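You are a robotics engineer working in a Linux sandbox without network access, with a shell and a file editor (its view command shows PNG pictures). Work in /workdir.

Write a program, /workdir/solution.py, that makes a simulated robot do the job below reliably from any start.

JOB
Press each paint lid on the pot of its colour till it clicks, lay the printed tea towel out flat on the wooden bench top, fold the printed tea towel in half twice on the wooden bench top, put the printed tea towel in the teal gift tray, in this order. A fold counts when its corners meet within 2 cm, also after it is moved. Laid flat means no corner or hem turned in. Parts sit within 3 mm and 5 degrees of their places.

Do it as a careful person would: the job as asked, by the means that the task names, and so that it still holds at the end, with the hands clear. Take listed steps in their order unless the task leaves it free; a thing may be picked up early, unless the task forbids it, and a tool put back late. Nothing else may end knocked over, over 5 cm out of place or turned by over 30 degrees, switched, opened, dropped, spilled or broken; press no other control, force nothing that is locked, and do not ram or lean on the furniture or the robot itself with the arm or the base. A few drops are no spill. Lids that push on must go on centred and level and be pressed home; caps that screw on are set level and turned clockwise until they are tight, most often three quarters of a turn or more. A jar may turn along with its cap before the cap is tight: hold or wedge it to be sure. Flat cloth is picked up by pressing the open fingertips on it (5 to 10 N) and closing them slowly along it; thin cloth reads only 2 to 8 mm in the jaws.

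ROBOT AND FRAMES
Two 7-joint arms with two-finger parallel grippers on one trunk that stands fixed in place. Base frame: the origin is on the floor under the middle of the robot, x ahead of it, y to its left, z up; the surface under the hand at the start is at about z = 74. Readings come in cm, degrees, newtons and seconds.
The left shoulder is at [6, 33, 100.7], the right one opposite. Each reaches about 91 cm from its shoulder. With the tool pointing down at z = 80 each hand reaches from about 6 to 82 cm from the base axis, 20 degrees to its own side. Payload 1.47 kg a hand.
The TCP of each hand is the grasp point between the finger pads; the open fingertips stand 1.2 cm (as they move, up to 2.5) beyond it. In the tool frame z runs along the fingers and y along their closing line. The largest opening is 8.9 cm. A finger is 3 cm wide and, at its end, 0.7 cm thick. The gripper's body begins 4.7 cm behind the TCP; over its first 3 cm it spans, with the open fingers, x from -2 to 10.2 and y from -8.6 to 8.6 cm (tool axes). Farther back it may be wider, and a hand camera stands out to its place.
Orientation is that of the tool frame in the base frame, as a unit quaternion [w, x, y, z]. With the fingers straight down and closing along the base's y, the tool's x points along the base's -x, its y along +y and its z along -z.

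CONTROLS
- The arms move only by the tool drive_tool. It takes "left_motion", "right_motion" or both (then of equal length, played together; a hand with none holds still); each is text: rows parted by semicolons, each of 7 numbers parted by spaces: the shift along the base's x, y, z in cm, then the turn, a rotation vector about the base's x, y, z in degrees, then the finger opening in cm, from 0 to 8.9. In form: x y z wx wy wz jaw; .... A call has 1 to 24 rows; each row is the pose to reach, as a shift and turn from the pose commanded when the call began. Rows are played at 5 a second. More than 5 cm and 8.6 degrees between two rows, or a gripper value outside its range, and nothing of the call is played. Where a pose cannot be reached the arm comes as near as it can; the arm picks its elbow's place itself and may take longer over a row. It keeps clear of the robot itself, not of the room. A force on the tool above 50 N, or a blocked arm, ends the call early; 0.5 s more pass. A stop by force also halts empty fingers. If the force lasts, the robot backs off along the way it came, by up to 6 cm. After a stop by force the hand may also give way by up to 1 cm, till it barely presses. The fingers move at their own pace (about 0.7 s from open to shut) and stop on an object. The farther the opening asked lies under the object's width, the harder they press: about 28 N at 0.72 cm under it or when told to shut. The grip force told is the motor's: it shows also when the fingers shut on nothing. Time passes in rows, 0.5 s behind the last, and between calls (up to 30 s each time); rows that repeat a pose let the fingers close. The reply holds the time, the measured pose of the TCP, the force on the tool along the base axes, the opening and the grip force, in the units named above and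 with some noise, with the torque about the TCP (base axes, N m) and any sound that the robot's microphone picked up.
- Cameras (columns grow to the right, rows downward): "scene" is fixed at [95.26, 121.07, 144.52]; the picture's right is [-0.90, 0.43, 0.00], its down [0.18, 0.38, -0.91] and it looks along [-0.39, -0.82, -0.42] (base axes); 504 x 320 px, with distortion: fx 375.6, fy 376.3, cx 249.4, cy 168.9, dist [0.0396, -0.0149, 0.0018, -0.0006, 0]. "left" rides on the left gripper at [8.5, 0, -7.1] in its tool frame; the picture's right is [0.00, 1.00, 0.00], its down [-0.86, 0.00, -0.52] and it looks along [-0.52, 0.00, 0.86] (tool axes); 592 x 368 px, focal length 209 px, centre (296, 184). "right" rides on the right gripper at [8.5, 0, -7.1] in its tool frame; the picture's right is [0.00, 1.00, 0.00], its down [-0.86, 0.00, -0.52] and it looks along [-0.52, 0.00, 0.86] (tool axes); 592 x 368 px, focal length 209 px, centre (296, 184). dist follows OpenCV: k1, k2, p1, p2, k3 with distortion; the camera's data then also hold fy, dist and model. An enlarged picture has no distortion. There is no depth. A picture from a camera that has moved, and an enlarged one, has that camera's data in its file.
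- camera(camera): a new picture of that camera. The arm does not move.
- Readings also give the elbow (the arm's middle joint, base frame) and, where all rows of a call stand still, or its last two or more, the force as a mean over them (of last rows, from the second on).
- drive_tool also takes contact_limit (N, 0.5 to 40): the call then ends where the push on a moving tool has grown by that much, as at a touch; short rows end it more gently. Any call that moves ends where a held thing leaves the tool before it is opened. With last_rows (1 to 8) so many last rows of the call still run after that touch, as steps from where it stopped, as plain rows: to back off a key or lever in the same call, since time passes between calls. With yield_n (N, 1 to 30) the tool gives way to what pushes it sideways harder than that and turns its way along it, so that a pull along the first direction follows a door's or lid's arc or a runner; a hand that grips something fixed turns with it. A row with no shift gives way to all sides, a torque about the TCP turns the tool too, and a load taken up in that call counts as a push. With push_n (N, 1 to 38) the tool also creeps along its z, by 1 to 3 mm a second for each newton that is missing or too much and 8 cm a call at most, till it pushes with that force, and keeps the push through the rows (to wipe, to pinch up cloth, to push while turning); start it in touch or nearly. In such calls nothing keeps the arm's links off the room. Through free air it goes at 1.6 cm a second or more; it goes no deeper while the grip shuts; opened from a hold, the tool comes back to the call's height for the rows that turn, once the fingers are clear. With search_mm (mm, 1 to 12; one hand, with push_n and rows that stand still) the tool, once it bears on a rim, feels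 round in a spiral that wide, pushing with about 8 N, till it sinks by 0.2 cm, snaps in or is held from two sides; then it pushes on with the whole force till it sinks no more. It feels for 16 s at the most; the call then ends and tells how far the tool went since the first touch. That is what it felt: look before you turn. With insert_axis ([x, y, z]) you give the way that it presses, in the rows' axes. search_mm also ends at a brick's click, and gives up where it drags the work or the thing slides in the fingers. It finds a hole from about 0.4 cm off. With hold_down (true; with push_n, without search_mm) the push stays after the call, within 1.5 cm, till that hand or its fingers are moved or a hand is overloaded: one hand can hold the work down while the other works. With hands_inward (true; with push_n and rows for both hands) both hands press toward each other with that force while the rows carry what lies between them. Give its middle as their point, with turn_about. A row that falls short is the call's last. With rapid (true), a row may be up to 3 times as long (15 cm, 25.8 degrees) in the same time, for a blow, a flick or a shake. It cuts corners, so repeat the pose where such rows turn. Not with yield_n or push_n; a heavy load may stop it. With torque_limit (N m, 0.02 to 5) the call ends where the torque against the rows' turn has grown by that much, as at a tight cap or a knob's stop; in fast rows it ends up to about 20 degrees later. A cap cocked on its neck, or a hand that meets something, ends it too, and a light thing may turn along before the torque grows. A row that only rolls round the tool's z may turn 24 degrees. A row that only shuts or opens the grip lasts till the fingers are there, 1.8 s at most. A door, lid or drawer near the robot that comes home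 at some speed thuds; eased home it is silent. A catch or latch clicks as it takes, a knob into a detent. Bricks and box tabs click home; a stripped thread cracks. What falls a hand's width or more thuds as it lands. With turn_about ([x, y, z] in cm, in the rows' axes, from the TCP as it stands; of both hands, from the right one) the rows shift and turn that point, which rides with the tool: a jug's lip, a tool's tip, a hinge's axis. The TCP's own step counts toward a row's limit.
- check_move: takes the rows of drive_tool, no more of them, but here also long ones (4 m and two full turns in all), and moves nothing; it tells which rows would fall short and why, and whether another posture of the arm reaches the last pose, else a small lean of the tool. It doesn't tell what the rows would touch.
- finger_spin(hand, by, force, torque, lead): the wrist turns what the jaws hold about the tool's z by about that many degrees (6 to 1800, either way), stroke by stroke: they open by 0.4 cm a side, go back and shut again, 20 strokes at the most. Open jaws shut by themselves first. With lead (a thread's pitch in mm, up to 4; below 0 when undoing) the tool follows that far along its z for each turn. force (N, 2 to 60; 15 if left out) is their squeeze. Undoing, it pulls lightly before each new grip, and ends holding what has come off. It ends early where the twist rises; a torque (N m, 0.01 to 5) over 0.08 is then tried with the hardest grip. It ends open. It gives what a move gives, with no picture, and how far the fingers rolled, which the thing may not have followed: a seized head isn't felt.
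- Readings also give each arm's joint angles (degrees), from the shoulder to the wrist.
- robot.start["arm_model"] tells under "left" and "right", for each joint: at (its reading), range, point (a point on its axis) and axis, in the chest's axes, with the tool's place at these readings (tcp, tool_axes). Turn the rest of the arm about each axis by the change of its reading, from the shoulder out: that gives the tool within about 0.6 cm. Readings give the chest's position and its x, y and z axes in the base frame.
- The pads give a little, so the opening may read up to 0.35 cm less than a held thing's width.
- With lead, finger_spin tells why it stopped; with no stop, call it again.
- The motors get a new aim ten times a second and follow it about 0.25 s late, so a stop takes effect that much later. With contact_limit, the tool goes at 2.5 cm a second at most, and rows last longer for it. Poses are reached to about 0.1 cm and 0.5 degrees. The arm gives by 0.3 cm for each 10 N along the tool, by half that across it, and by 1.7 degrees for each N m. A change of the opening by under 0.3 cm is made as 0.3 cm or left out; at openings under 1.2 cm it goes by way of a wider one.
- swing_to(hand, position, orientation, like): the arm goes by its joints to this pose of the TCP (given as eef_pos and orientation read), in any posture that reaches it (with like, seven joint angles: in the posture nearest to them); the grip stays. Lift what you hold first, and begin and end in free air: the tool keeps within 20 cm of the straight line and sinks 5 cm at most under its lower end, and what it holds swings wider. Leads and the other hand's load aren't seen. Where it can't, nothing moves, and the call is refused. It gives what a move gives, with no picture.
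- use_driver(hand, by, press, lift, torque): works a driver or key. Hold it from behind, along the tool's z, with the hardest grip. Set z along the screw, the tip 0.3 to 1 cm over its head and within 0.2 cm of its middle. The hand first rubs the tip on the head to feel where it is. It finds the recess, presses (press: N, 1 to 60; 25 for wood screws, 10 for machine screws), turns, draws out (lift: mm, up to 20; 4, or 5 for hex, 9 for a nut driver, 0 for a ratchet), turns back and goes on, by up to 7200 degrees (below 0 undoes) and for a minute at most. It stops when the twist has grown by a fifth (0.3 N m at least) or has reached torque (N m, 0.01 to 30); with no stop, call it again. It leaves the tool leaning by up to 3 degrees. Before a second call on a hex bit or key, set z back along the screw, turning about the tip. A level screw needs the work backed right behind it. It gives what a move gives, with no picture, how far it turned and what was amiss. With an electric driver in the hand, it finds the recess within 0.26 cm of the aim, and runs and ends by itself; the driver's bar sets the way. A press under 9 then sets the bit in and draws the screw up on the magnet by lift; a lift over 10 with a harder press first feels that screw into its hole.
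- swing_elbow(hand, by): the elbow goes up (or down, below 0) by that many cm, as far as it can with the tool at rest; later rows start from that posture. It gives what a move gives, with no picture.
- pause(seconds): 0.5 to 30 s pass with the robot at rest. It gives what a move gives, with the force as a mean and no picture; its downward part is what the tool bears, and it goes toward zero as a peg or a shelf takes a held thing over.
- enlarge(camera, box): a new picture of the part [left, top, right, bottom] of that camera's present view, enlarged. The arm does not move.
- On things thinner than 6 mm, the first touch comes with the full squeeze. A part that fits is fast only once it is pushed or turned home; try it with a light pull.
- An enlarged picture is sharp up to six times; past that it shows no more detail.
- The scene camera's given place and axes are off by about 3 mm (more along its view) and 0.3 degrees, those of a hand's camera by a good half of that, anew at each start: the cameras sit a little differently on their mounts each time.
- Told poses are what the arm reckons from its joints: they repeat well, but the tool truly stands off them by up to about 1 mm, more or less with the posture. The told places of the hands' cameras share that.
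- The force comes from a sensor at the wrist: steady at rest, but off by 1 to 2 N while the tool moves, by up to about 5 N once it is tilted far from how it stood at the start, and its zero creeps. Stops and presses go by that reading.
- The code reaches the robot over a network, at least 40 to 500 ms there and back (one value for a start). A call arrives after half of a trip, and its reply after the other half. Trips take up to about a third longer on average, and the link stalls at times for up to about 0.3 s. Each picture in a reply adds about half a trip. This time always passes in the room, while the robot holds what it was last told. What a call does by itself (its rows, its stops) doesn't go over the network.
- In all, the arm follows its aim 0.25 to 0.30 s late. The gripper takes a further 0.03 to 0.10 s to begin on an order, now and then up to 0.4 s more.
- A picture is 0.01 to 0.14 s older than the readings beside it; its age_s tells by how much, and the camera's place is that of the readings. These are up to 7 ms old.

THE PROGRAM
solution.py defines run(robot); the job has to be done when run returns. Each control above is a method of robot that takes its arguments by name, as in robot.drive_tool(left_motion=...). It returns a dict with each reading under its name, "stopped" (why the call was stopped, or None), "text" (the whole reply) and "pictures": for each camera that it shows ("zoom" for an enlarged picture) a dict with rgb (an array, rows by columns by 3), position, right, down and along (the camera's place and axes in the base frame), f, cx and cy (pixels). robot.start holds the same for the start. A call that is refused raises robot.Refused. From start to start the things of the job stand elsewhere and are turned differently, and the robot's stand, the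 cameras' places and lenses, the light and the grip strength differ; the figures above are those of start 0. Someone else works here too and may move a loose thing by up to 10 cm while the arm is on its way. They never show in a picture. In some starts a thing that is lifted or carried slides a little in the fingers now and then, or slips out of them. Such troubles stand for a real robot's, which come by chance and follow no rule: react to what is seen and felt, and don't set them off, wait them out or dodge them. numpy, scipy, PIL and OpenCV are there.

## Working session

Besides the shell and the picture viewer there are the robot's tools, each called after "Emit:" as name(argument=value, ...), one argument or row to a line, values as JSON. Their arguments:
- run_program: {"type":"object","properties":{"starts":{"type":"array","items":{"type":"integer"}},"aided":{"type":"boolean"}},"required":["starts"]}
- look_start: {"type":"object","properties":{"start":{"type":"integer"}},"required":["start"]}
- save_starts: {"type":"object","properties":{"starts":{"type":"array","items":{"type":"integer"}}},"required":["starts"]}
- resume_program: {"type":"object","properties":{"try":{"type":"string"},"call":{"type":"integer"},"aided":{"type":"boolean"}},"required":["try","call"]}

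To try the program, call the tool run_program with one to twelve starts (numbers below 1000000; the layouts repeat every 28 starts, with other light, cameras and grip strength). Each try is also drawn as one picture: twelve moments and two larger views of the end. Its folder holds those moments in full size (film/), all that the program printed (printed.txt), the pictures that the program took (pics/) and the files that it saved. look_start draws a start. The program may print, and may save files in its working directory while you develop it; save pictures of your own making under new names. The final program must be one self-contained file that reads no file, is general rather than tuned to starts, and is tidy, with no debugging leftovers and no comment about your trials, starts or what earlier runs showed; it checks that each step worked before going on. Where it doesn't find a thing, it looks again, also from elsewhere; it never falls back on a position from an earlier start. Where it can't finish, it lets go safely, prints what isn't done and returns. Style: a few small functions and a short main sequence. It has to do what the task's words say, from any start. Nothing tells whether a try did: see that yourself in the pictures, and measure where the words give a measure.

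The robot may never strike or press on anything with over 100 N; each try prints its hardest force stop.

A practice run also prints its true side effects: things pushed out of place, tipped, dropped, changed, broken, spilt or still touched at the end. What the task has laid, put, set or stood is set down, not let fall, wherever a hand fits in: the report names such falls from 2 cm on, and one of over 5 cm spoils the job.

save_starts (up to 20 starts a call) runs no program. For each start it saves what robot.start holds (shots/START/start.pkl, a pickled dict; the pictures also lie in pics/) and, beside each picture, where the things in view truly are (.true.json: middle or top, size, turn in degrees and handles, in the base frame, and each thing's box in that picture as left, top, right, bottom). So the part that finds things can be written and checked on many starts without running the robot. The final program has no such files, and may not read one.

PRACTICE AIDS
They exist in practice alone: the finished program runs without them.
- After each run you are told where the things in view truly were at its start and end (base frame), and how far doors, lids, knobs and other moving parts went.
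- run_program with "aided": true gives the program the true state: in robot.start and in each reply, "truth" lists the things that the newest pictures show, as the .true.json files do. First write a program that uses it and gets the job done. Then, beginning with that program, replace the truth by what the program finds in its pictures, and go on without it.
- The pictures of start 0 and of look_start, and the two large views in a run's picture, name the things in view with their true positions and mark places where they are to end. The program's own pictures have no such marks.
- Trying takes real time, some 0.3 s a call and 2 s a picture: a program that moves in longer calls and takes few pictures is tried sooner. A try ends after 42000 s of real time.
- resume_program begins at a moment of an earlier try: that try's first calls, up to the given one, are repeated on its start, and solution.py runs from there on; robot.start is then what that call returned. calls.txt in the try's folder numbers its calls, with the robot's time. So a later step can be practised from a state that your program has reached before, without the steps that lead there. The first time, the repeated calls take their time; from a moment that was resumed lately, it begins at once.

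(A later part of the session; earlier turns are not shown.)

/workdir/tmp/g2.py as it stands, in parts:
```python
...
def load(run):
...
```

```bash
cd /workdir; cat tmp/g1.py; python tmp/g1.py 2>&1 | cut -c1-220 | head -130
```

```text
import re,glob,ast,numpy as np
def tw(l): return np.array([list(map(float,t.split())) for t in re.findall(r'\(([-\d. ]+)\)',l.split('TW')[1].split('xy')[0])])
for d in sorted(glob.glob('/workdir/runs/053_start*')):
    L=open(d+'/log.txt').read().split('\n'); cur=None
    for l in L:
        if l.startswith(('JUDGE ','INTRAY')): cur=dict(kind=l[0],out=[],pr=[])
        if cur is None: continue
        if l.startswith('OUTLINE'):
            a=[np.array(ast.literal_eval(x)) for x in re.findall(r'\[[^\]]*\]',l)[:3]]; cur['out'].append((a,tw(l)))
        if l.startswith('PROBES'):
            m=re.match(r'PROBES (\[.*?\]) (\S+) (\[.*?\])',l); cur['pr'].append((float(m[2]),ast.literal_eval(m[3]),tw(l)))
        if l.startswith('GAUGE'):
            (c,u,v),t0=cur['out'][0]; t1=tw(l); c1=cur['out'][1][0][0]
            W=np.array([u,v]); r0=(t0[:,:2]-c)@W.T; r1=(t1[:,:2]-c1)@W.T
            print(d[-3:],cur['kind'],'gauge',l.split('TW')[0][6:],'| true box',np.ptp(r1,axis=0).round(1),'outl',r0.max(0).round(1),'pair %.1f>%.1f'%(np.linalg.norm((t0[:,None]-t0)[...,:2],axis=-1).max(),np.linalg.norm((t1[:,None]-t1)[...,:2],axis=-1).max()))
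            for k,(f,h,t) in enumerate(cur['pr']):
                print('       ',f,' '.join('%.2f'%x for x in h).ljust(36),np.sort(r0[:,k]).round(1),np.sort(((t[:,:2]-c)@W.T)[:,k]).round(1))
616 J gauge [2.25, 0.73] 2.37  | true box [1.8 0.9] outl [-0.3 -0.1] pair 2.1>2.0
        0.32 0.42 0.39 0.39 0.35 0.32 0.27 0.13   [-2.  -1.6 -0.6 -0.3] [-2.1 -1.5 -0.5 -0.2]
        0.35 0.43 0.42 0.43 0.39 0.38 0.17 0.15   [-1.3 -1.3 -1.3 -0.1] [-1.3 -1.2 -1.1 -0.4]
616 I gauge [3.06, 1.16] 3.28  | true box [7. 1.] outl [-0.  0.] pair 6.8>7.0
        0.57 0.34 0.28 0.26 0.29 0.26 0.28 0.27   [-6.7 -4.8 -1.  -0. ] [-6.8 -4.7 -0.7  0.2]
        0.49 0.29 0.30 0.26 0.26 0.25 0.26 0.21   [-1.1 -0.5  0.   0. ] [-0.7 -0.5  0.1  0.3]
616 J gauge [1.5, 0.51] 1.58  | true box [22.6 15.8] outl [-0.3 -0. ] pair 27.2>27.3
        0.25 0.34 0.34 0.32 0.32 0.32 0.28 0.19   [-22.7  -1.7  -0.7  -0.3] [-22.7  -1.5  -0.7  -0.1]
        0.26 0.34 0.33 0.33 0.35 0.31 0.31 0.26   [-15.9  -0.4  -0.3  -0. ] [-15.9  -0.6  -0.3  -0.2]
616 J gauge [1.35, 1.52] 2.03  | true box [0.6 1.6] outl [-1.2  0. ] pair 1.4>1.6
        0.33 0.43 0.48 0.47 0.42 0.40 0.27 0.18   [-1.8 -1.5 -1.2 -1.2] [-1.7 -1.3 -1.2 -1.1]
        0.32 0.43 0.46 0.44 0.43 0.37 0.33 0.22   [-1.4 -1.2 -0.7  0. ] [-1.5 -1.1 -0.7  0.1]
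616 I gauge [2.41, 3.9] 4.59  | true box [1.5 5.3] outl [-0.1  0. ] pair 3.6>5.5
        0.42 0.44 0.40 0.44 0.43 0.41 0.40 0.35   [-0.9 -0.7 -0.6 -0.1] [-0.6 -0.4 -0.3 -0.1]
        0.43 0.43 0.40 0.36 0.36 0.34 0.31 0.24   [-3.6 -2.1 -1.7  0. ] [-3.8 -2.1 -1.2  1.6]
618 J gauge [0.59, 1.17] 1.31  | true box [13.7  3.8] outl [0.3 0. ] pair 13.9>14.0
        0.22 0.29 0.28 0.29 0.28 0.29 0.28 0.29   [-13.3  -0.1   0.1   0.3] [-13.3   0.    0.1   0.3]
        0.21 0.27 0.30 0.30 0.30 0.27 0.21 0.16   [-3.8 -1.  -0.7  0. ] [-3.9 -1.3 -0.9 -0.1]
618 J gauge [1.68, 0.83] 1.88  | true box [1.5 1. ] outl [-0.2  0.1] pair 1.7>1.6
        0.25 0.38 0.38 0.38 0.36 0.28 0.26 0.21   [-1.9 -0.9 -0.5 -0.2] [-1.7 -0.8 -0.3 -0.1]
        0.26 0.35 0.39 0.37 0.37 0.37 0.31 0.24   [-0.9 -0.7 -0.4  0.1] [-1.  -0.9 -0.6 -0. ]
618 I gauge [2.0, 1.5] 2.5  | true box [1.6 3.5] outl [-0.3 -0.2] pair 3.3>3.8
        0.45 0.39 0.35 0.36 0.33 0.26 0.23        [-1.9 -1.6 -0.4 -0.3] [-1.8 -1.7 -0.2 -0.2]
        0.39 0.38 0.37 0.37 0.36 0.31 0.33 0.31   [-3.2 -0.5 -0.3 -0.2] [-3.4 -0.3  0.   0.1]
619 J gauge [0.9, 0.61] 1.09  | true box [1.  2.9] outl [-0.3 -0. ] pair 3.1>3.1
        0.32 0.43 0.48 0.49 0.49 0.49 0.46 0.39   [-1.2 -0.9 -0.3 -0.3] [-1.  -0.8 -0.2 -0.1]
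        0.32 0.43 0.50 0.47 0.47 0.45 0.44 0.41   [-3.  -0.3 -0.1 -0. ] [-3.  -0.4 -0.3 -0.1]
619 I gauge [2.56, 4.43] 5.12  | true box [1.7 5.4] outl [-0.5 -0. ] pair 3.9>5.7
        0.4 0.43 0.39 0.35 0.27 0.13 0.14 0.13   [-2.2 -1.9 -1.7 -0.5] [-2.4 -1.9 -1.7 -0.6]
        0.37 0.42 0.39 0.31 0.27 0.18 0.12 0.16   [-3.6 -2.  -1.4 -0. ] [-3.5 -1.6 -1.3  1.9]
619 J gauge [1.2, 1.7] 2.08  | true box [1.6 1.7] outl [0.4 0.2] pair 2.0>2.0
        0.33 0.42 0.45 0.43 0.42 0.43 0.41 0.34   [-1.1 -0.9 -0.8  0.4] [-1.  -0.8 -0.6  0.5]
        0.32 0.42 0.46 0.44 0.44 0.36 0.32 0.24   [-1.8 -1.   0.   0.2] [-1.8 -1.3 -0.2 -0.1]
619 I gauge [1.29, 1.35] 1.87  | true box [1.6 1.3] outl [ 0.  -0.1] pair 1.9>2.1
        0.3 0.39 0.41 0.41 0.38 0.37             [-1.5 -1.4 -0.9  0. ] [-1.4 -1.3 -1.   0.1]
        0.32 0.41 0.44 0.39 0.41 0.36 0.22 0.22   [-1.4 -1.2 -0.4 -0.1] [-1.3 -1.3 -0.3  0. ]
622 J gauge [2.72, 1.37] 3.04  | true box [1.8 1.5] outl [-0.   0.2] pair 2.4>2.3
        0.23 0.33 0.33 0.27 0.24 0.24 0.21 0.20   [-1.8 -0.4 -0.2 -0. ] [-1.7 -0.2 -0.1  0.1]
        0.27 0.33 0.36 0.33 0.32 0.28 0.19 0.10   [-1.3 -0.7 -0.3  0.2] [-1.5 -0.8 -0.4 -0. ]
622 I gauge [2.8, 2.5] 3.75  | true box [4.7 3.3] outl [-1.  -0.1] pair 2.8>4.7
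        0.35 0.37 0.36 0.35 0.32 0.30 0.20        [-2.9 -2.7 -1.4 -1. ] [-3.1 -3.  -1.   1.5]
        0.38 0.37 0.37 0.34 0.27 0.21 0.10 0.11   [-2.6 -1.7 -1.6 -0.1] [-2.6 -1.7 -1.7  0.7]
622 J gauge [1.09, 0.94] 1.44  | true box [1.1 0.7] outl [0.1 0. ] pair 1.4>1.1
        0.22 0.30 0.34 0.35 0.34 0.31 0.26 0.15   [-1.4 -0.9 -0.2  0.1] [-1.1 -0.8 -0.1  0.2]
        0.2 0.31 0.34 0.32 0.31 0.31 0.28 0.22   [-0.6 -0.2 -0.1  0. ] [-0.7 -0.2 -0.1  0.1]
622 I gauge [2.03, 2.09] 2.91  | true box [2.  2.4] outl [-0.1 -0.1] pair 2.3>2.4
        0.31 0.38 0.36 0.31 0.33 0.28 0.17        [-2.1 -0.9 -0.8 -0.1] [-2.2 -1.1 -1.  -0.2]
        0.28 0.36 0.35 0.31 0.27 0.24 0.18 0.12   [-2.4 -1.5 -1.1 -0.1] [-2.3 -1.4 -1.   0.1]
622 J gauge [1.06, 0.93] 1.41  | true box [1.6 1.1] outl [-0.1  0.1] pair 1.6>1.6
        0.24 0.31 0.31 0.31 0.31 0.26 0.26 0.22   [-1.6 -0.6 -0.1 -0.1] [-1.5 -0.5 -0.   0.1]
        0.25 0.27 0.30 0.32 0.29 0.29 0.24 0.20   [-1.  -0.5 -0.2  0.1] [-1.1 -0.4 -0.1  0. ]
622 I gauge [1.87, 1.91] 2.68  | true box [2.2 2.5] outl [-0.5  0.2] pair 2.8>2.8
        0.32 0.34 0.32 0.29 0.27 0.22 0.12 0.09   [-2.8 -1.4 -1.4 -0.5] [-2.8 -1.5 -1.4 -0.5]
        0.32 0.35 0.34 0.33 0.29 0.28 0.25 0.24   [-2.2 -0.3 -0.2  0.2] [-2.1 -0.3 -0.1  0.3]
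625 J gauge [1.37, 1.4] 1.96  | true box [1.4 2.1] outl [0.1 0.1] pair 2.5>2.5
        0.31 0.38 0.39 0.39 0.37 0.36 0.31 0.30   [-1.2 -1.2 -0.1  0.1] [-0.9 -0.9  0.2  0.5]
        0.32 0.39 0.39 0.38 0.35 0.30 0.25 0.20   [-2.1 -1.  -0.4  0.1] [-2.3 -1.4 -0.7 -0.2]
625 I gauge [4.55, 3.97] 6.04  | true box [4.8 6.5] outl [ 0.3 -1. ] pair 4.6>6.9
        0.49 0.38 0.25 0.25 0.24 0.25 0.22 0.21   [-2.6 -0.9  0.1  0.3] [-2.9 -1.   0.   0.1]
        0.5 0.37 0.23 0.21 0.20 0.17 0.16        [-5.5 -3.7 -3.3 -1. ] [-5.2 -3.8 -2.2  1.2]
625 J gauge [2.71, 1.03] 2.9  | true box [1.8 1. ] outl [-0.1  0.4] pair 2.4>1.9
        0.42 0.47 0.43 0.39 0.39 0.39 0.35 0.33   [-1.7 -0.9 -0.2 -0.1] [-0.6 -0.4  0.2  0.5]
        0.41 0.37 0.44 0.46 0.46 0.49 0.47 0.46   [-1.6 -0.4  0.2  0.4] [-0.5  0.2  0.2  0.5]
625 I gauge [1.28, 1.82] 2.23  | true box [1.2 1.8] outl [-0.1 -0.5] pair 2.3>1.8
        0.31 0.38 0.42 0.45 0.42 0.39 0.27 0.17   [-1.5 -1.3 -0.2 -0.1] [-1.3 -0.9 -0.3 -0.1]
        0.32 0.45 0.43 0.39 0.35 0.29 0.18 -0.02  [-2.4 -1.5 -0.7 -0.5] [-2.5 -1.7 -1.6 -0.7]
626 J gauge [0.7, 0.91] 1.15  | true box [1.1 0.9] outl [-0.3 -0.1] pair 1.1>1.2
        0.28 0.36 0.40 0.40 0.40 0.39 0.37 0.31   [-1.4 -0.9 -0.6 -0.3] [-1.2 -0.9 -0.5 -0.1]
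        0.26 0.34 0.40 0.42 0.41 0.38 0.33 0.26   [-1.2 -1.  -0.4 -0.1] [-1.2 -1.1 -0.6 -0.2]
626 I gauge [0.0, 2.0] 2.0  | true box [0.7 2.3] outl [-0.  -0.4] pair 2.4>2.3
        0.31 0.37 0.40 0.42 0.41 0.44 0.44 0.38   [-0.7 -0.3 -0.  -0. ] [-0.7 -0.4 -0.  -0. ]
        0.32 0.43 0.40 0.37 0.27 0.23 0.18        [-2.8 -2.4 -1.8 -0.4] [-2.7 -2.3 -1.7 -0.4]
627 J gauge [1.69, 1.62] 2.34  | true box [1.5 2.4] outl [-0.1  0.2] pair 2.5>2.5
        0.32 0.36 0.35 0.37 0.34 0.27 0.28 0.23   [-1.7 -0.9 -0.3 -0.1] [-1.6 -0.9 -0.1  0. ]
        0.31 0.36 0.37 0.34 0.32 0.27 0.23 0.20   [-2.2 -1.3 -0.5  0.2] [-2.2 -1.5 -0.5  0.2]
627 I gauge [2.83, 1.26] 3.1  | true box [3.6 2.1] outl [-0.1  0. ] pair 3.7>3.9
        0.33 0.36 0.27 0.25 0.23 0.25 0.18 0.14   [-3.6 -2.6 -1.4 -0.1] [-3.6 -2.6 -1.1 -0. ]
        0.34 0.33 0.31 0.30 0.31 0.28 0.24 0.17   [-1.9 -1.2 -0.7  0. ] [-1.7 -1.1 -0.5  0.3]
631 J gauge [3.26, 1.32] 3.52  | true box [2.2 1.1] outl [0.2 0. ] pair 2.4>2.3
        0.33 0.45 0.42 0.36 0.36 0.34 0.36 0.31   [-2.2 -0.7 -0.6  0.2] [-1.4 -0.6 -0.5  0.9]
        0.34 0.40 0.43 0.44 0.43 0.41 0.34 0.19   [-1.1 -1.1 -0.7  0. ] [-1.1 -0.9 -0.7 -0. ]
631 I gauge [1.73, 2.5] 3.04  | true box [2.1 2.3] outl [ 0.  -0.3] pair 3.1>3.1
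        0.3 0.35 0.33 0.31 0.27 0.24 0.23 0.13   [-2.1 -1.8 -0.3  0. ] [-2.1 -1.8 -0.4 -0.1]
        0.31 0.40 0.33 0.26 0.21 0.21 0.15 0.09   [-2.6 -1.9 -0.9 -0.3] [-2.7 -2.  -0.9 -0.3]
631 J gauge [1.97, 0.34] 2.0  | true box [2.3 2.2] outl [-0.2 -0.1] pair 2.9>3.2
        0.34 0.45 0.48 0.49 0.45 0.36 0.32 0.21   [-2.3 -1.4 -0.9 -0.2] [-2.3 -1.5 -0.8  0. ]
        0.35 0.42 0.48 0.51 0.50 0.48 0.46 0.41   [-2.1 -0.4 -0.1 -0.1] [-2.5 -0.3 -0.3 -0.3]
631 I gauge [0.87, 1.46] 1.7  | true box [1.1 3. ] outl [-0.8 -0.3] pair 3.0>3.2
        0.28 0.35 0.41 0.38 0.34 0.30 0.27 0.15   [-1.9 -1.8 -0.9 -0.8] [-1.9 -1.6 -0.8 -0.6]
        0.29 0.36 0.40 0.35 0.31 0.25 0.19 0.13   [-3.2 -2.6 -2.  -0.3] [-3.3 -2.6 -2.  -0.2]
632 J gauge [0.94, 1.33] 1.63  | true box [1.  1.6] outl [0.2 0.3] pair 1.9>1.6
        0.34 0.44 0.46 0.43 0.41 0.43 0.35 0.23   [-1.7 -1.1 -0.9  0.2] [-1.  -0.9 -0.9  0.1]
        0.34 0.44 0.46 0.43 0.42 0.41 0.34 0.31   [-1.2 -0.8 -0.3  0.3] [-1.4 -0.6  0.2  0.2]
632 I gauge [1.36, 1.31] 1.89  | true box [1.2 1.7] outl [0.  0.2] pair 1.7>1.7
        0.33 0.43 0.43 0.40 0.41 0.39 0.26        [-1.2 -0.9 -0.8  0. ] [-1.3 -1.  -1.  -0.2]
        0.33 0.41 0.44 0.42 0.40 0.38 0.33 0.26   [-1.5 -1.  -0.2  0.2] [-1.5 -0.9 -0.1  0.2]
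632 J gauge [0.56, 0.51] 0.76  | true box [0.3 0.4] outl [0.  0.3] pair 0.5>0.4
        0.35 0.42 0.46 0.44 0.45 0.46 0.45 0.42   [-0.5 -0.3  0.   0. ] [-0.2 -0.1  0.2  0.2]
        0.32 0.43 0.44 0.47 0.45 0.42 0.44 0.43   [0.1 0.2 0.2 0.3] [-0.1  0.1  0.2  0.3]
634 J gauge [3.09, 1.39] 3.39  | true box [3.7 0.9] outl [0.  0.2] pair 2.0>3.8
        0.34 0.42 0.47 0.45 0.42 0.40 0.37 0.26   [-1.9 -1.6 -0.6  0. ] [-1.6 -1.4 -0.5  1.7]
        0.33 0.41 0.44 0.44 0.44 0.47 0.45 0.40   [-1.  -0.7 -0.2  0.2] [-0.3  0.2  0.5  0.6]
635 J gauge [2.04, 2.2] 3.0  | true box [2.9 2.2] outl [ 0.4 -0. ] pair 4.1>3.5
        0.31 0.36 0.34 0.31 0.26 0.21 0.19 0.14   [-2.9 -2.3 -1.2  0.4] [-2.9 -2.3 -1.1  0.2]
        0.33 0.36 0.35 0.27 0.26 0.25 0.16 0.12   [-2.6 -0.9 -0.1 -0. ] [-2.3 -1.  -0.3 -0.1]
639 J gauge [0.53, 2.52] 2.58  | true box [1.7 3.7] outl [0.2 0.3] pair 3.3>3.9
        0.25 0.35 0.39 0.38 0.38 0.36 0.34 0.30   [-1.5 -1.2 -0.1  0.2] [-1.3  0.1  0.1  0.4]
        0.27 0.38 0.37 0.36 0.32 0.26 0.26 0.21   [-2.9 -0.9 -0.1  0.3] [-3.1 -0.9 -0.   0.6]
639 J gauge [0.89, 1.34] 1.61  | true box [1.3 1. ] outl [0.1 0.2] pair 1.5>1.3
        0.26 0.34 0.36 0.37 0.36 0.34 0.33 0.20   [-1.2 -0.7  0.1  0.1] [-1.1 -0.6  0.2  0.2]
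        0.27 0.37 0.39 0.39 0.39 0.37 0.31 0.26   [-1.1 -0.3 -0.2  0.2] [-1.  -0.3 -0.3 -0. ]
639 I gauge [3.08, 3.35] 4.55  | true box [3.6 3.3] outl [-0.2  0.1] pair 1.6>4.9
        0.3 0.44 0.52 0.57 0.55 0.55 0.57 0.53   [-1.2 -0.7 -0.4 -0.2] [-0.6  1.1  2.4  2.7]
        0.32 0.46 0.51 0.51 0.55 0.55 0.51 0.42   [-1.2 -1.1 -0.1  0.1] [-0.8 -0.5  0.   2.5]
```

```bash
cd /workdir; sed -n '1,/CHECK attempt 0/p' runs/053_start632/log.txt | cut -c1-260 | sed "s/'size.*//" | awk '/^#/ {print substr($0,1,170); next} {print}' | sed -n '1,62p'; ls runs/053_start632 | head -20; cat runs/053_start632/printed.txt | tail
```

```text
#1 [3] t=5.4  l n=23 [48.06, 25.03, 116.01, 179.89, -0.0, -0.23] F[0.1, -0.4, 0.0] w8.88 j7=10 |   
#2 [5] PIC 0 left [[74.9, 30.4, 74.1], [67.6, 30.7, 74.1], [71.1, 26.2, 74.8], [73.4, 30.0, 75.3]] 0.21 80.3
TRAYSEEN [40.48, 18.79] [22.08, 29.73] 3.81 [40.2, 18.8, 74.4] -86.0
BENCH 27.0 -20.21 27.3
#3 [6] t=7.1  r n=1 [22.81, -69.34, 102.0, 0.0, 0.0, -0.11] F[0.0, 0.1, -0.2] w8.88 j7=115 |   
#4 [10] t=12.9  r n=24 [31.29, -56.35, 108.72, 189.64, 0.25, -0.21] F[-0.1, -0.2, -0.4] w8.88 j7=-46 |   
#5 [13] t=17.6  r n=19 [38.05, -46.08, 114.04, 339.96, 0.36, 0.05] F[0.1, 0.2, -0.1] w8.88 j7=-171 |   
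#6 [14] PIC 1 right [[74.9, 30.4, 74.1], [67.6, 30.7, 74.1], [71.1, 26.2, 74.8], [73.4, 30.0, 75.3]] 0.21 80.3
#7 [18] t=23.6  r n=20 [52.22, -76.16, 82.65, 180.0, 0.23, -0.11] F[0.4, 0.1, 0.1] w5.40 j7=-58 |   
#8 [19] PIC 2 right [176, 115, 416, 264] [[74.9, 30.4, 74.1], [67.6, 30.7, 74.1], [71.1, 26.2, 74.8], [73.4, 30.0, 75.3]] 0.21 80.3
LIDFIT red [52.07, -76.27, 74.92, -0.4, 0.01] 0.7900000214576721 {'name': 'red paint lid', 'centre': [52.1, -76.2, 74.6], 
#9 [20] t=25.6  r n=1 [52.0, -76.3, 79.9, 180.23, -0.12, 0.23] F[-0.3, -0.4, -0.6] w5.40 j7=-60 |   
#10 [23] t=29.3  r n=14 [52.18, -76.29, 74.05, 179.66, 0.23, -0.12] F[0.0, 0.1, -0.2] w5.40 j7=-60 | {'contact_limit': 3.5}  
#11 [24] t=30.4  r n=1 [52.18, -76.27, 74.6, 179.66, 0.23, -0.12] F[-0.1, 0.2, -0.5] w5.40 j7=-60 |   
#12 [26] t=32.4  r n=1 [52.17, -76.28, 74.59, 179.66, 0.23, -0.12] F[-0.1, 0.1, -0.3] w4.00 j7=-60 |   
#13 [29] t=34.1  r n=3 [52.08, -76.22, 80.72, 180.23, 0.11, 0.11] F[-0.2, 0.1, -0.3] w4.00 j7=-59 |   
#14 [32] t=36.3  r n=6 [57.88, -53.38, 85.14, 180.11, -0.23, -0.23] F[0.0, 0.4, -0.7] w3.96 j7=-35 |   
#15 [33] PIC 3 right [176, 115, 416, 264] [[74.9, 30.4, 74.1], [67.6, 30.7, 74.1], [71.1, 26.2, 74.8], [73.4, 30.0, 75.3]] 0.21 80.3
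RIMFIT red [57.38, -53.47, 78.05, 0.0, 0.0] 0.6100000143051147 red
INHAND red [-0.82, -0.08, 0.94, 21.3, 1.45] 0.23000000417232513 {'name': 'red paint lid', 'centre': [58.5, -47.5, 75.7], 
SETBACK red the lid sits askew in the fingers
#16 [34] t=38.2  r n=3 [57.86, -52.34, 85.0, 179.77, -0.23, -0.11] F[-0.1, 0.2, -0.4] w0.00 j7=-34 |  stopped in row 1 (right hand): the held thing left the tool; the com
#17 [39] t=44.0  r n=24 [57.59, -44.95, 77.24, 179.77, -0.23, -0.11] F[-0.1, 0.4, -0.4] w0.00 j7=-29 | {'contact_limit': 5}  
#18 [41] t=46.9  r n=10 [57.56, -41.83, 74.02, 179.77, -0.34, -0.11] F[-0.2, 0.3, -0.2] w0.00 j7=-27 | {'contact_limit': 5}  
#19 [42] t=48.5  r n=2 [57.58, -41.8, 73.98, 179.77, -0.23, -0.11] F[-0.2, 0.2, -0.4] w5.40 j7=-27 |   
#20 [43] t=50.2  r n=4 [57.57, -41.81, 88.06, 179.77, -0.11, -0.11] F[-0.1, 0.3, -0.8] w5.40 j7=-19 |   
#21 [45] t=52.1  r n=5 [60.0, -46.02, 109.91, 180.34, 0.11, 0.23] F[0.0, 0.4, -0.6] w5.36 j7=-23 |   
#22 [46] PIC 4 right [[74.9, 30.4, 74.1], [67.6, 30.7, 74.1], [71.1, 26.2, 74.8], [73.4, 30.0, 75.3]] 0.21 80.3
#23 [51] t=55.4  r n=7 [58.46, -47.74, 82.73, 179.77, 0.0, 0.0] F[-0.3, 0.2, -0.6] w5.40 j7=-30 |   
#24 [53] PIC 5 right [176, 115, 416, 264] [[74.9, 30.4, 74.1], [67.6, 30.7, 74.1], [71.1, 26.2, 74.8], [73.4, 30.0, 75.3]] 0.21 80.3
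LIDFIT red [58.43, -47.86, 74.04, -19.87, 5.97] 0.7699999809265137 {'name': 'red paint lid', 'centre': [58.7, -47.9, 74.6], 
#25 [54] t=57.6  r n=3 [58.48, -47.9, 79.06, 163.56, 0.0, 0.0] F[-0.1, 0.2, -0.6] w5.40 j7=-18 |   
#26 [56] t=59.8  r n=14 [58.44, -47.78, 77.15, 163.45, -0.13, -0.1] F[-0.1, 0.5, 0.1] w5.40 j7=-18 | {'contact_limit': 3.5} stopped in row 7 (right hand): the force on th
#27 [57] t=60.9  r n=1 [58.46, -47.79, 77.16, 163.56, 0.0, 0.0] F[-0.1, 0.4, -0.3] w5.40 j7=-19 |   
SETBACK red the fingers did not get the lid
#28 [58] t=62.4  r n=3 [58.43, -47.84, 87.94, 163.56, 0.0, 0.0] F[-0.1, 0.7, -0.8] w5.40 j7=-12 |   
#29 [60] t=65.5  r n=11 [44.99, -67.97, 108.08, 250.05, 0.32, -0.06] F[0.2, 0.4, -0.5] w5.40 j7=-118 |   
#30 [61] PIC 6 right [[74.9, 30.4, 74.1], [67.6, 30.7, 74.1], [71.1, 26.2, 74.8], [73.4, 30.0, 75.3]] 0.21 80.3
#31 [63] t=67.6  r n=1 [44.97, -67.98, 108.07, 249.8, 0.32, -0.06] F[-0.3, 0.1, -0.3] w5.40 j7=-118 |   
#32 [65] t=71.3  r n=10 [45.01, -25.17, 108.02, 249.64, -0.25, -0.04] F[-0.2, 0.2, -0.3] w5.40 j7=-55 |   
#33 [66] PIC 7 right [[74.9, 30.4, 74.1], [67.6, 30.7, 74.1], [71.1, 26.2, 74.8], [73.4, 30.0, 75.3]] 0.21 80.3
#34 [70] t=75.8  r n=9 [59.08, -47.83, 82.71, 260.34, -0.01, -0.16] F[-0.4, 0.3, -0.2] w5.40 j7=-104 |   
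#35 [71] PIC 8 right [176, 115, 416, 264] [[74.9, 30.4, 74.1], [67.6, 30.7, 74.1], [71.1, 26.2, 74.8], [73.4, 30.0, 75.3]] 0.21 80.3
LIDFIT red [58.84, -47.83, 75.12, 1.06, -1.95] 0.8100000023841858 {'name': 'red paint lid', 'centre': [58.7, -47.9, 74.6], 
#36 [75] t=82.5  r n=21 [58.79, -47.84, 80.12, 100.14, 0.18, -0.15] F[-0.4, 0.2, -0.2] w5.40 j7=40 |   
#37 [78] t=86.2  r n=14 [58.82, -47.84, 74.15, 99.9, -0.07, -0.09] F[-0.5, 0.3, -0.2] w5.40 j7=37 | {'contact_limit': 3.5}  
#38 [79] t=87.2  r n=1 [58.8, -47.86, 74.66, 99.9, 0.0, 0.0] F[-0.2, 0.2, -0.4] w5.40 j7=37 |   
#39 [80] t=88.5  r n=1 [58.83, -47.86, 74.68, 99.9, 0.0, 0.0] F[-0.1, 0.1, -0.1] w4.04 j7=37 |   
#40 [82] t=90.0  r n=3 [58.84, -47.81, 80.65, 99.9, 0.0, 0.0] F[-0.2, 0.2, -0.6] w4.04 j7=41 |   
#41 [85] t=93.1  r n=11 [57.59, -53.65, 85.23, 180.23, 0.11, -0.11] F[-0.1, 0.2, -0.2] w4.04 j7=-36 |   
#42 [86] PIC 9 right [176, 115, 416, 264] [[74.9, 30.4, 74.1], [67.6, 30.7, 74.1], [71.1, 26.2, 74.8], [73.4, 30.0, 75.3]] 0.21 80.3
RIMFIT red [57.55, -53.4, 78.34, 0.0, 0.0] 0.7599999904632568 red
INHAND red [-0.07, -0.06, 0.25, 0.22, -0.12] 0.7799999713897705 {'name': 'red paint lid', 'centre': [57.6, -53.7, 85.2], 
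#43 [88] t=95.6  r n=4 [57.6, -53.38, 78.94, 180.0, 0.11, -0.11] F[-0.1, 0.1, -0.5] w4.04 j7=-38 |   
#44 [90] t=96.7  r n=1 [57.69, -53.32, 79.11, 180.0, 0.11, -0.11] F[-0.2, 0.2, -0.2] w4.04 j7=-38 |   
#45 [91] t=97.8  r n=1 [57.58, -53.36, 78.95, 180.46, -0.23, 0.34] F[-0.1, 0.2, -0.3] w4.04 j7=-39 |   
#46 [93] t=99.5  r n=10 [57.61, -53.38, 78.87, 180.46, -0.23, 0.34] F[-0.3, 0.3, 0.2] w4.04 j7=-39 | {'contact_limit': 3} stopped in row 4 (right hand): the force on the 
SET [-0.01, -0.03, 0.88, 0.23, -0.23, 0.34]
#47 [116] t=117.0  r n=2 [57.46, -53.54, 78.84, 179.43, 0.34, -0.12] F[-1.2, -2.2, 7.2] w4.04 j7=-37 | {'push_n': 6, 'search_mm': 2.5}  ['the right tool went since the fi
#48 [118] t=118.7  r n=1 [57.46, -53.5, 78.84, 179.43, 0.23, -0.0] F[0.0, 0.1, -0.4] w4.64 j7=-37 |   
#49 [119] t=120.0  r n=2 [57.34, -53.2, 80.9, 180.34, -0.46, 0.11] F[-0.2, 0.3, -0.4] w4.64 j7=-36 |   
#50 [120] t=121.5  r n=1 [57.36, -53.23, 80.88, 180.46, -0.34, -0.0] F[-0.1, 0.3, -0.4] w0.00 j7=-36 |   
calls.txt
film
film.png
log.txt
pics
printed.txt
solution.py
truth000.json
truth001.json
truth002.json
truth003.json
truth004.json
truth005.json
truth006.json
truth007.json
truth008.json
truth009.json
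truth010.json
truth011.json
truth012.json
```

```bash
cd /workdir; grep -n -B3 "SETBACK stopped" runs/053_start*/log.txt | cut -c1-420
```

```text
runs/053_start616/log.txt-771-#552 [3636] t=870.8  r n=2 [39.05, -17.24, 76.44, 192.4, 0.0, 0.0] F[0.7, 0.6, -0.2] w0.19 j7=13 |   
runs/053_start616/log.txt-772-#553 [3657] t=874.8  l n=17 [68.42, 9.9, 111.02, 178.5, 15.08, -6.86] F[1.2, -15.2, 0.8] w0.29 j7=2 | r n=17 [68.57, -28.1, 111.29, 91.06, 9.88, 2.04] F[-0.1, 16.8, 0.0] w0.24 j7=91 |   
runs/053_start616/log.txt-773-#554 [3671] t=877.0  l n=13 [48.29, 13.12, 89.47, 181.15, 0.22, 1.38] F[0.2, 0.7, -0.2] w0.00 j7=10 | r n=13 [48.18, -30.85, 89.29, 89.03, 0.23, -1.38] F[0.6, 0.7, -0.5] w0.19 j7=96 |  stopped in row 8 (left hand): the held thing left the tool; the commanded pose is now the measured one 
runs/053_start616/log.txt:774:SETBACK stopped in row 8 (left hand): the held thing left the tool; the commanded pose is now the measured one ['spread', 'take_ear', 'lay_diagonal', 'carry']
--
runs/053_start632/log.txt-797-#606 [3660] t=1212.9  l n=6 [40.9, -6.89, 101.18, 270.0, 0.08, -0.08] F[-0.4, -4.7, -1.4] w0.28 j7=112 | r n=6 [41.01, -29.54, 101.04, 90.16, -0.24, 0.08] F[-0.2, 5.5, -0.3] w0.28 j7=87 |   ['stops so far: 1, the hardest at 50 N']
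runs/053_start632/log.txt-798-#607 [3665] t=1214.0  l n=1 [41.01, -5.43, 100.92, 270.16, -0.08, -0.08] F[-0.8, -3.7, -1.0] w0.20 j7=110 | r n=1 [40.99, -30.94, 101.03, 89.84, 0.24, 0.08] F[-0.3, 4.6, -0.4] w0.28 j7=86 |   ['stops so far: 1, the hardest at 50 N']
runs/053_start632/log.txt-799-#608 [3670] t=1215.4  l n=1 [41.08, -4.01, 100.85, 270.16, -0.08, 0.08] F[-0.7, -0.4, -0.6] w0.00 j7=109 | r n=1 [41.02, -32.35, 100.91, 90.0, -0.08, -0.24] F[-0.5, 1.4, -0.7] w0.28 j7=84 |  stopped in row 1 (left hand): the held thing left the tool; the commanded pose is now the measured one ['stops so far: 1, the hardest at 50 N']
runs/053_start632/log.txt:800:SETBACK stopped in row 1 (left hand): the held thing left the tool; the commanded pose is now the measured one ['spread', 'pull_taut', 'carry']
--
runs/053_start634/log.txt-404-#308 [1782] t=502.2  l n=8 [26.05, -12.26, 124.01, 274.63, 3.56, -7.65] F[0.7, -6.2, 0.4] w0.20 j7=139 | r n=8 [28.0, -37.65, 123.94, 94.62, -0.01, 0.16] F[-0.6, 6.5, -0.6] w0.20 j7=72 |   
runs/053_start634/log.txt-405-#309 [1821] t=507.1  l n=21 [74.69, -8.72, 78.14, 274.3, 20.21, -12.14] F[0.6, -3.3, -0.2] w0.20 j7=102 | r n=21 [76.77, -33.83, 78.1, 94.62, 1.63, -0.26] F[-0.5, 3.0, -0.2] w0.20 j7=86 |   
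runs/053_start634/log.txt-406-#310 [1844] t=509.6  l n=12 [79.19, -8.23, 80.91, 274.88, 65.91, -34.29] F[0.0, -1.0, 0.3] w0.20 j7=51 | r n=12 [80.41, -33.55, 77.88, 94.45, 20.39, 0.14] F[-0.3, 1.8, 0.2] w0.20 j7=88 |  stopped in row 9 (left hand): the arm was blocked (forearm on something outside); the commanded pose is now the measured one ['left hand out of reach, approached as far as the arm can: row 8 (row 8: joi
runs/053_start634/log.txt:407:SETBACK stopped in row 9 (left hand): the arm was blocked (forearm on something outside); the commanded pose is now the measured one ['spread', 'comb_out', 'set_down', 'carry']
--
runs/053_start634/log.txt-500-#373 [2486] t=623.4  l n=6 [45.99, -12.84, 101.08, 270.16, 0.24, -0.24] F[-0.4, -2.2, 0.9] w0.20 j7=114 | r n=6 [45.97, -35.76, 101.02, 90.32, 0.16, -0.16] F[-0.7, 2.4, 0.3] w0.20 j7=81 |   ['hardest press of base, trunk or arm so far: 56 N', 'stops so far: 1']
runs/053_start634/log.txt-501-#374 [2493] t=624.2  l n=1 [45.98, -11.73, 100.94, 270.0, 0.0, -0.32] F[0.1, -5.5, 0.6] w0.20 j7=112 | r n=1 [45.98, -36.82, 100.99, 90.0, -0.16, 0.32] F[-0.7, 5.5, -0.4] w0.20 j7=79 |   ['hardest press of base, trunk or arm so far: 56 N', 'stops so far: 1']
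runs/053_start634/log.txt-502-#375 [2500] t=625.2  l n=1 [46.04, -10.02, 100.99, 270.16, 0.08, 0.41] F[-0.1, 0.3, 0.7] w0.20 j7=110 | r n=1 [46.05, -38.6, 101.0, 90.0, 0.16, 0.0] F[-0.7, 0.5, 0.1] w0.00 j7=78 |  stopped in row 1 (right hand): the held thing left the tool; the commanded pose is now the measured one ['hardest press of base, trunk or arm so far: 56 N', 'stops so far: 1']
runs/053_start634/log.txt:503:SETBACK stopped in row 1 (right hand): the held thing left the tool; the commanded pose is now the measured one ['spread', 'pull_taut', 'carry']
```

```bash
cd /workdir; sed -n '1,/CHECK attempt 0/p' runs/053_start632/log.txt | cut -c1-330 | sed "s/{'name.*//; s/\[\[74.*//" | sed -n '62,78p'; grep -n "^SET \|^INHAND\|^RIMFIT" runs/053_start*/log.txt | sed "s/{'name.*//" | awk -F: '/SET /{print prev; print $0} {prev=$0}' | grep -B1 "SET \[[^,]*, [^,]*, \(0\.[3-9]\|1\.\)" | cut -c1-140; python - <<'E'
import json
for k in (3,4,5,8,9,10,11):
    t={x['name']:x for x in json.load(open('/workdir/runs/053_start632/truth%03d.json'%k))}
    print(k,t.get('red paint lid'),t.get('red paint pot'))
E
grep -n "COMBED\|^#30[5-9]\|^#31[0-2]\|NOTE\|ENDS" runs/053_start634/log.txt | sed -n '1,22p' | cut -c1-330
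```

```text
#50 [120] t=121.5  r n=1 [57.36, -53.23, 80.88, 180.46, -0.34, -0.0] F[-0.1, 0.3, -0.4] w0.00 j7=-36 |   
#51 [121] t=122.6  r n=1 [57.41, -53.2, 80.43, 180.46, 0.11, 0.34] F[-0.4, 0.5, 0.0] w0.00 j7=-37 |   
#52 [124] t=125.3  r n=9 [57.41, -53.23, 78.58, 180.46, 0.11, 0.34] F[-0.7, 0.3, 2.4] w0.00 j7=-38 | {'contact_limit': 4}  
#53 [125] t=126.4  r n=1 [57.49, -53.26, 78.57, 180.46, 0.23, 0.34] F[-2.2, 1.0, 6.9] w0.00 j7=-38 |   
#54 [127] t=127.5  r n=1 [57.52, -53.27, 78.56, 180.34, 0.23, 0.34] F[-2.8, 1.7, 11.8] w0.00 j7=-38 |   
#55 [128] t=128.5  r n=1 [57.56, -53.3, 78.53, 180.46, 0.46, 0.23] F[-3.6, 1.6, 16.3] w0.00 j7=-38 |   
#56 [129] t=129.6  r n=1 [57.6, -53.33, 78.53, 180.46, 0.57, 0.12] F[-3.2, 1.6, 20.5] w0.00 j7=-38 |   
#57 [130] t=130.7  r n=1 [57.64, -53.34, 78.55, 180.46, 0.69, 0.12] F[-2.6, 2.0, 24.7] w0.00 j7=-38 |   
#58 [132] t=131.8  r n=1 [57.67, -53.37, 78.55, 180.46, 0.8, -0.23] F[-3.3, 1.9, 29.4] w0.00 j7=-38 |   
#59 [133] t=132.9  r n=1 [57.7, -53.38, 78.53, 180.46, 1.03, -0.23] F[-1.7, 1.3, 32.8] w0.00 j7=-38 |   
#60 [135] t=134.0  r n=1 [57.74, -53.41, 78.52, 180.46, 1.03, -0.23] F[-3.7, 2.4, 37.8] w0.00 j7=-38 |   
#61 [136] t=135.1  r n=1 [57.81, -53.42, 78.52, 180.34, 1.15, -0.45] F[-3.3, 1.2, 42.0] w0.00 j7=-38 |   
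#62 [138] t=136.6  r n=3 [56.88, -52.95, 79.69, 180.34, 0.11, 0.11] F[-0.2, 0.5, -0.7] w0.00 j7=-37 |   
#63 [140] t=139.7  r n=11 [57.57, -53.46, 85.73, 99.98, 0.25, -0.06] F[0.0, 0.1, -0.3] w5.36 j7=38 |   
#64 [141] PIC 10 right [176, 115, 416, 264] 
LIDFIT red [56.76, -53.15, 79.3, 2.22, -0.31] 0.6700000166893005 
#65 [143] t=143.5  r n=11 [56.75, -53.06, 84.33, 180.23, -0.11, -0.34] F[0.0, 0.1, -0.3] w5.36 j7=-35 |   
runs/053_start616/log.txt:133:INHAND blue [0.02, -0.12, 0.25, -1.07, 0.87] 0.8500000238418579 
runs/053_start616/log.txt:136:SET [0.03, -0.02, 0.3, 0.11, -0.11, -0.11]
runs/053_start616/log.txt:158:INHAND black [0.17, 0.09, 0.07, 4.89, -2.18] 0.44999998807907104 
runs/053_start616/log.txt:165:SET [-0.03, 0.01, 0.8, 0.0, -0.11, -0.23]
runs/053_start618/log.txt:39:INHAND red [-0.06, 0.14, 0.08, -0.37, -0.13] 0.7799999713897705 
runs/053_start618/log.txt:43:SET [-0.02, 0.03, 0.5, 0.0, -0.34, 0.34]
--
runs/053_start618/log.txt:124:INHAND orange [-0.02, 0.07, 0.53, -2.38, -0.87] 0.699999988079071 
runs/053_start618/log.txt:128:SET [-0.0, -0.03, 0.45, -0.0, -0.34, -0.34]
runs/053_start618/log.txt:151:INHAND blue [-0.08, -0.0, 0.28, -1.44, 0.97] 0.8799999952316284 
runs/053_start618/log.txt:157:SET [-0.02, 0.02, 0.49, 0.11, -0.23, -0.0]
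--
runs/053_start619/log.txt:73:INHAND green [-0.14, 0.2, 0.21, -0.94, -0.14] 0.6800000071525574 
runs/053_start619/log.txt:80:SET [-0.05, 0.05, 0.38, 0.0, -0.11, 0.23]
runs/053_start619/log.txt:103:INHAND orange [0.09, 0.11, 0.17, 0.2, -0.19] 0.7400000095367432 
runs/053_start619/log.txt:107:SET [0.02, -0.04, 0.55, -0.11, -0.0, -0.11]
--
runs/053_start619/log.txt:155:INHAND black [-0.04, 0.08, 0.22, -0.38, -0.28] 0.8700000047683716 
runs/053_start619/log.txt:162:SET [0.06, -0.01, 0.53, 0.46, 0.0, -0.11]
runs/053_start622/log.txt:19:INHAND red [0.08, 0.32, 0.27, 0.01, 0.1] 0.6299999952316284 
runs/053_start622/log.txt:23:SET [-0.03, 0.09, 0.51, -0.46, 0.34, -0.0]
runs/053_start622/log.txt:66:INHAND yellow [0.01, 0.21, 0.23, -0.44, 4.06] 0.550000011920929 
runs/053_start622/log.txt:70:SET [0.06, -0.01, 0.62, 0.11, 0.34, -0.23]
runs/053_start622/log.txt:93:INHAND green [-0.15, 0.17, 0.3, -0.77, 0.51] 0.6700000166893005 
runs/053_start622/log.txt:99:SET [-0.02, -0.01, 0.44, 0.0, 0.12, 0.34]
--
runs/053_start625/log.txt:47:INHAND yellow [-0.16, -0.18, 0.1, -0.89, 0.84] 0.7200000286102295 
runs/053_start625/log.txt:54:SET [-0.04, -0.02, 0.51, -0.11, -0.0, -0.23]
--
runs/053_start626/log.txt:142:INHAND blue [-0.07, -0.01, 0.2, -1.47, 0.22] 0.8700000047683716 
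runs/053_start626/log.txt:146:SET [-0.02, -0.06, 0.44, 0.11, 0.0, -0.11]
--
runs/053_start631/log.txt:19:INHAND red [-0.06, 0.05, 0.15, -1.03, -0.84] 0.6600000262260437 
runs/053_start631/log.txt:22:SET [-0.01, -0.03, 0.42, 0.0, 0.0, 0.11]
runs/053_start631/log.txt:46:INHAND yellow [-0.19, 0.08, 0.16, -0.3, 0.15] 0.699999988079071 
runs/053_start631/log.txt:49:SET [0.03, -0.01, 0.41, 0.11, -0.0, 0.11]
--
runs/053_start631/log.txt:130:INHAND blue [-0.15, 0.05, 0.29, -0.92, 2.14] 0.8199999928474426 
runs/053_start631/log.txt:133:SET [-0.04, -0.02, 0.47, 0.11, 0.01, 0.34]
--
runs/053_start632/log.txt:53:INHAND red [-0.07, -0.06, 0.25, 0.22, -0.12] 0.7799999713897705 
runs/053_start632/log.txt:58:SET [-0.01, -0.03, 0.88, 0.23, -0.23, 0.34]
runs/053_start632/log.txt:86:INHAND red [0.02, -0.05, 0.25, -0.13, -0.26] 0.7799999713897705 
runs/053_start632/log.txt:93:SET [-0.09, 0.02, 0.85, 0.11, 0.0, -0.11]
runs/053_start632/log.txt:122:INHAND red [-0.13, -0.12, 0.17, -0.24, -0.53] 0.7799999713897705 
runs/053_start632/log.txt:126:SET [0.0, -0.01, 0.79, 0.23, -0.0, 0.34]
runs/053_start632/log.txt:154:INHAND red [0.02, 0.01, 0.46, 0.28, 0.36] 0.7799999713897705 
runs/053_start632/log.txt:157:SET [0.02, -0.02, 0.79, -0.11, -0.11, -0.11]
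runs/053_start632/log.txt:186:INHAND yellow [-0.05, -0.03, 0.03, -0.23, 0.48] 0.7200000286102295 
runs/053_start632/log.txt:190:SET [0.03, 0.01, 0.33, 0.0, 0.11, 0.11]
--
runs/053_start632/log.txt:359:INHAND black [-0.0, -0.1, 0.22, -0.4, -0.2] 0.8899999856948853 
runs/053_start632/log.txt:366:SET [-0.06, -0.03, 0.42, -0.11, -0.23, -0.23]
--
runs/053_start634/log.txt:98:INHAND green [-0.16, 0.11, 0.11, -1.17, -0.23] 0.699999988079071 
runs/053_start634/log.txt:103:SET [-0.05, -0.06, 0.33, -0.11, 0.12, 0.34]
--
runs/053_start634/log.txt:184:INHAND black [0.22, 0.34, 0.35, -0.11, 0.35] 0.8399999737739563 
runs/053_start634/log.txt:189:SET [0.05, 0.04, 0.47, -0.11, -0.34, -0.11]
--
runs/053_start635/log.txt:82:INHAND green [-0.09, 0.01, 0.11, -0.79, -0.38] 0.7099999785423279 
runs/053_start635/log.txt:89:SET [-0.02, 0.02, 0.39, -0.11, -0.34, 0.11]
--
runs/053_start639/log.txt:47:INHAND yellow [0.0, 0.17, 0.13, -0.61, 0.25] 0.6800000071525574 
runs/053_start639/log.txt:54:SET [-0.02, -0.0, 0.52, 0.11, -0.11, 0.23]
runs/053_start639/log.txt:77:INHAND green [0.02, 0.11, 0.31, -0.84, -0.84] 0.7099999785423279 
runs/053_start639/log.txt:84:SET [-0.07, 0.03, 0.39, -0.0, 0.11, 0.0]
--
runs/053_start639/log.txt:158:INHAND blue [-0.09, -0.01, 0.24, -0.55, 0.67] 0.8600000143051147 
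runs/053_start639/log.txt:161:SET [-0.04, -0.05, 0.41, 0.0, 0.0, -0.11]
runs/053_start639/log.txt:187:INHAND black [-0.13, 0.02, 0.19, -0.09, -0.13] 0.8799999952316284 
runs/053_start639/log.txt:192:SET [0.02, 0.0, 0.51, 0.0, -0.11, -0.0]
3 {'name': 'red paint lid', 'centre': [58.5, -47.5, 75.7], 'size': [4.1, 4.1, 1.2], 'yaw': -20.0, 'tilt': 169, 'foot_top_z': [74.7, 76.7]} None
4 {'name': 'red paint lid', 'centre': [58.7, -47.9, 74.6], 'size': [4.1, 4.1, 1.2], 'yaw': -21.0, 'tilt': 180, 'foot_top_z': [74.0, 75.2]} None
5 {'name': 'red paint lid', 'centre': [58.7, -47.9, 74.6], 'size': [4.1, 4.1, 1.2], 'yaw': -21.0, 'tilt': 180, 'foot_top_z': [74.0, 75.2]} None
8 {'name': 'red paint lid', 'centre': [58.7, -47.9, 74.6], 'size': [4.1, 4.1, 1.2], 'yaw': -21.0, 'tilt': 180, 'foot_top_z': [74.0, 75.2]} None
9 {'name': 'red paint lid', 'centre': [57.6, -53.7, 85.2], 'size': [4.1, 4.1, 1.2], 'yaw': 59.0, 'tilt': 180, 'foot_top_z': [84.6, 85.8]} None
10 {'name': 'red paint lid', 'centre': [56.8, -53.2, 78.8], 'size': [4.1, 4.1, 1.2], 'yaw': 60.0, 'tilt': 180, 'foot_top_z': [78.2, 79.4]} None
11 {'name': 'red paint lid', 'centre': [57.6, -53.4, 85.2], 'size': [4.1, 4.1, 1.2], 'yaw': 61.0, 'tilt': 180, 'foot_top_z': [84.6, 85.8]} None
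309:NOTE U33.3/-0.4/0.01
314:COMBED [36.0, -24.29] TW (82.2 -37.1 0.3) (51.4 -35.9 0.1) (83.4 -3.1 1.8) (57.5 -15.7 0.1) xy 45.8 xyz 45.9 open 0.44 top 3.9
371:NOTE U28.4/8.3/0.18
376:COMBED [36.0, -24.29] TW (35.9 -38.3 1.1) (39.1 -17.3 0.5) (86.5 -7.2 1.1) (84.7 -35.6 0.5) xy 59.4 xyz 59.4 open 0.79 top 1.9
388:ENDS 1 0 [37.54, -11.02] [35.74, -38.75] TW (35.9 -38.3 1.1) (39.1 -17.3 0.5) (86.5 -7.2 1.1) (84.7 -35.6 0.5) xy 59.4 xyz 59.4 open 0.79 top 1.9
398:#305 [1744] PIC 39 left [166, 130, 426, 292] [[38.7, -38.2, 78.3], [40.4, -17.3, 77.2], [86.5, -7.1, 75.1], [84.6, -35.7, 74.5]] 0.76 78.3
401:#306 [1759] t=499.1  l n=6 [45.9, -12.79, 101.07, 269.68, -0.16, 0.16] F[0.2, 0.1, 0.2] w0.20 j7=115 | r n=6 [45.98, -35.78, 100.97, 90.0, 0.0, 0.16] F[-0.9, -0.2, 0.0] w0.20 j7=83 |   
402:#307 [1766] t=500.0  l n=1 [45.99, -11.65, 101.02, 270.08, -0.24, -0.08] F[0.5, -4.1, 0.5] w0.20 j7=114 | r n=1 [46.05, -36.84, 100.96, 90.08, 0.0, 0.0] F[-0.3, 4.5, -0.8] w0.20 j7=82 |   
403:NOTE U25.5/4.2/0.01
404:#308 [1782] t=502.2  l n=8 [26.05, -12.26, 124.01, 274.63, 3.56, -7.65] F[0.7, -6.2, 0.4] w0.20 j7=139 | r n=8 [28.0, -37.65, 123.94, 94.62, -0.01, 0.16] F[-0.6, 6.5, -0.6] w0.20 j7=72 |   
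405:#309 [1821] t=507.1  l n=21 [74.69, -8.72, 78.14, 274.3, 20.21, -12.14] F[0.6, -3.3, -0.2] w0.20 j7=102 | r n=21 [76.77, -33.83, 78.1, 94.62, 1.63, -0.26] F[-0.5, 3.0, -0.2] w0.20 j7=86 |   
406:#310 [1844] t=509.6  l n=12 [79.19, -8.23, 80.91, 274.88, 65.91, -34.29] F[0.0, -1.0, 0.3] w0.20 j7=51 | r n=12 [80.41, -33.55, 77.88, 94.45, 20.39, 0.14] F[-0.3, 1.8, 0.2] w0.20 j7=88 |  stopped in row 9 (left hand): the arm was blocked (forearm on something outside); the commanded pose is now the measured one ['left hand o
408:#311 [1858] t=511.0 swing_elbow l n=1 [79.23, -8.23, 80.93, 274.78, 66.07, -34.35] F[0.0, -1.0, -0.1] w0.20 j7=20 | {'hand': 'left', 'by': 15}  ['left hand out of reach, approached as far as the arm can: row 1', 'hardest press of base, trunk or arm so far: 56 N', 'stops so far: 1']
409:#312 [1866] t=511.9 swing_elbow r n=1 [80.42, -33.6, 77.9, 94.36, 20.46, 0.05] F[-0.7, 2.2, 0.4] w0.20 j7=88 | {'hand': 'right', 'by': 15}  ['right hand out of reach, approached as far as the arm can: row 1', 'hardest press of base, trunk or arm so far: 56 N', 'stops so far: 1']
470:NOTE U30.7/6.8/0.00
475:COMBED [36.0, -24.29] TW (35.9 -31.5 0.5) (45.8 -15.9 1.2) (87.1 -8.5 0.1) (84.0 -38.1 0.5) xy 56.1 xyz 56.1 open 0.65 top 3.2
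487:ENDS 1 0 [44.89, -7.39] [35.79, -31.26] TW (35.9 -31.5 0.5) (45.8 -15.9 1.2) (87.1 -8.5 0.1) (84.0 -38.1 0.5) xy 56.1 xyz 56.1 open 0.65 top 3.2
593:NOTE U32.1/4.3/-0.06
598:COMBED [36.0, -24.29] TW (85.8 -36.8 1.4) (82.1 -3.2 1.0) (33.6 -8.3 1.3) (37.4 -42.8 0.7) xy 59.7 xyz 59.7 open 0.99 top 1.4
610:ENDS 1 0 [33.34, -8.22] [37.47, -42.84] TW (85.8 -36.8 1.4) (82.1 -3.2 1.0) (33.6 -8.3 1.3) (37.4 -42.8 0.7) xy 59.7 xyz 59.7 open 0.99 top 1.4
629:NOTE U30.9/7.7/0.01
634:COMBED [36.0, -24.29] TW (37.8 -41.1 0.1) (35.6 -6.3 0.1) (84.3 -2.7 0.1) (85.8 -35.8 1.5) xy 60.3 xyz 60.3 open 0.98 top 1.5
```

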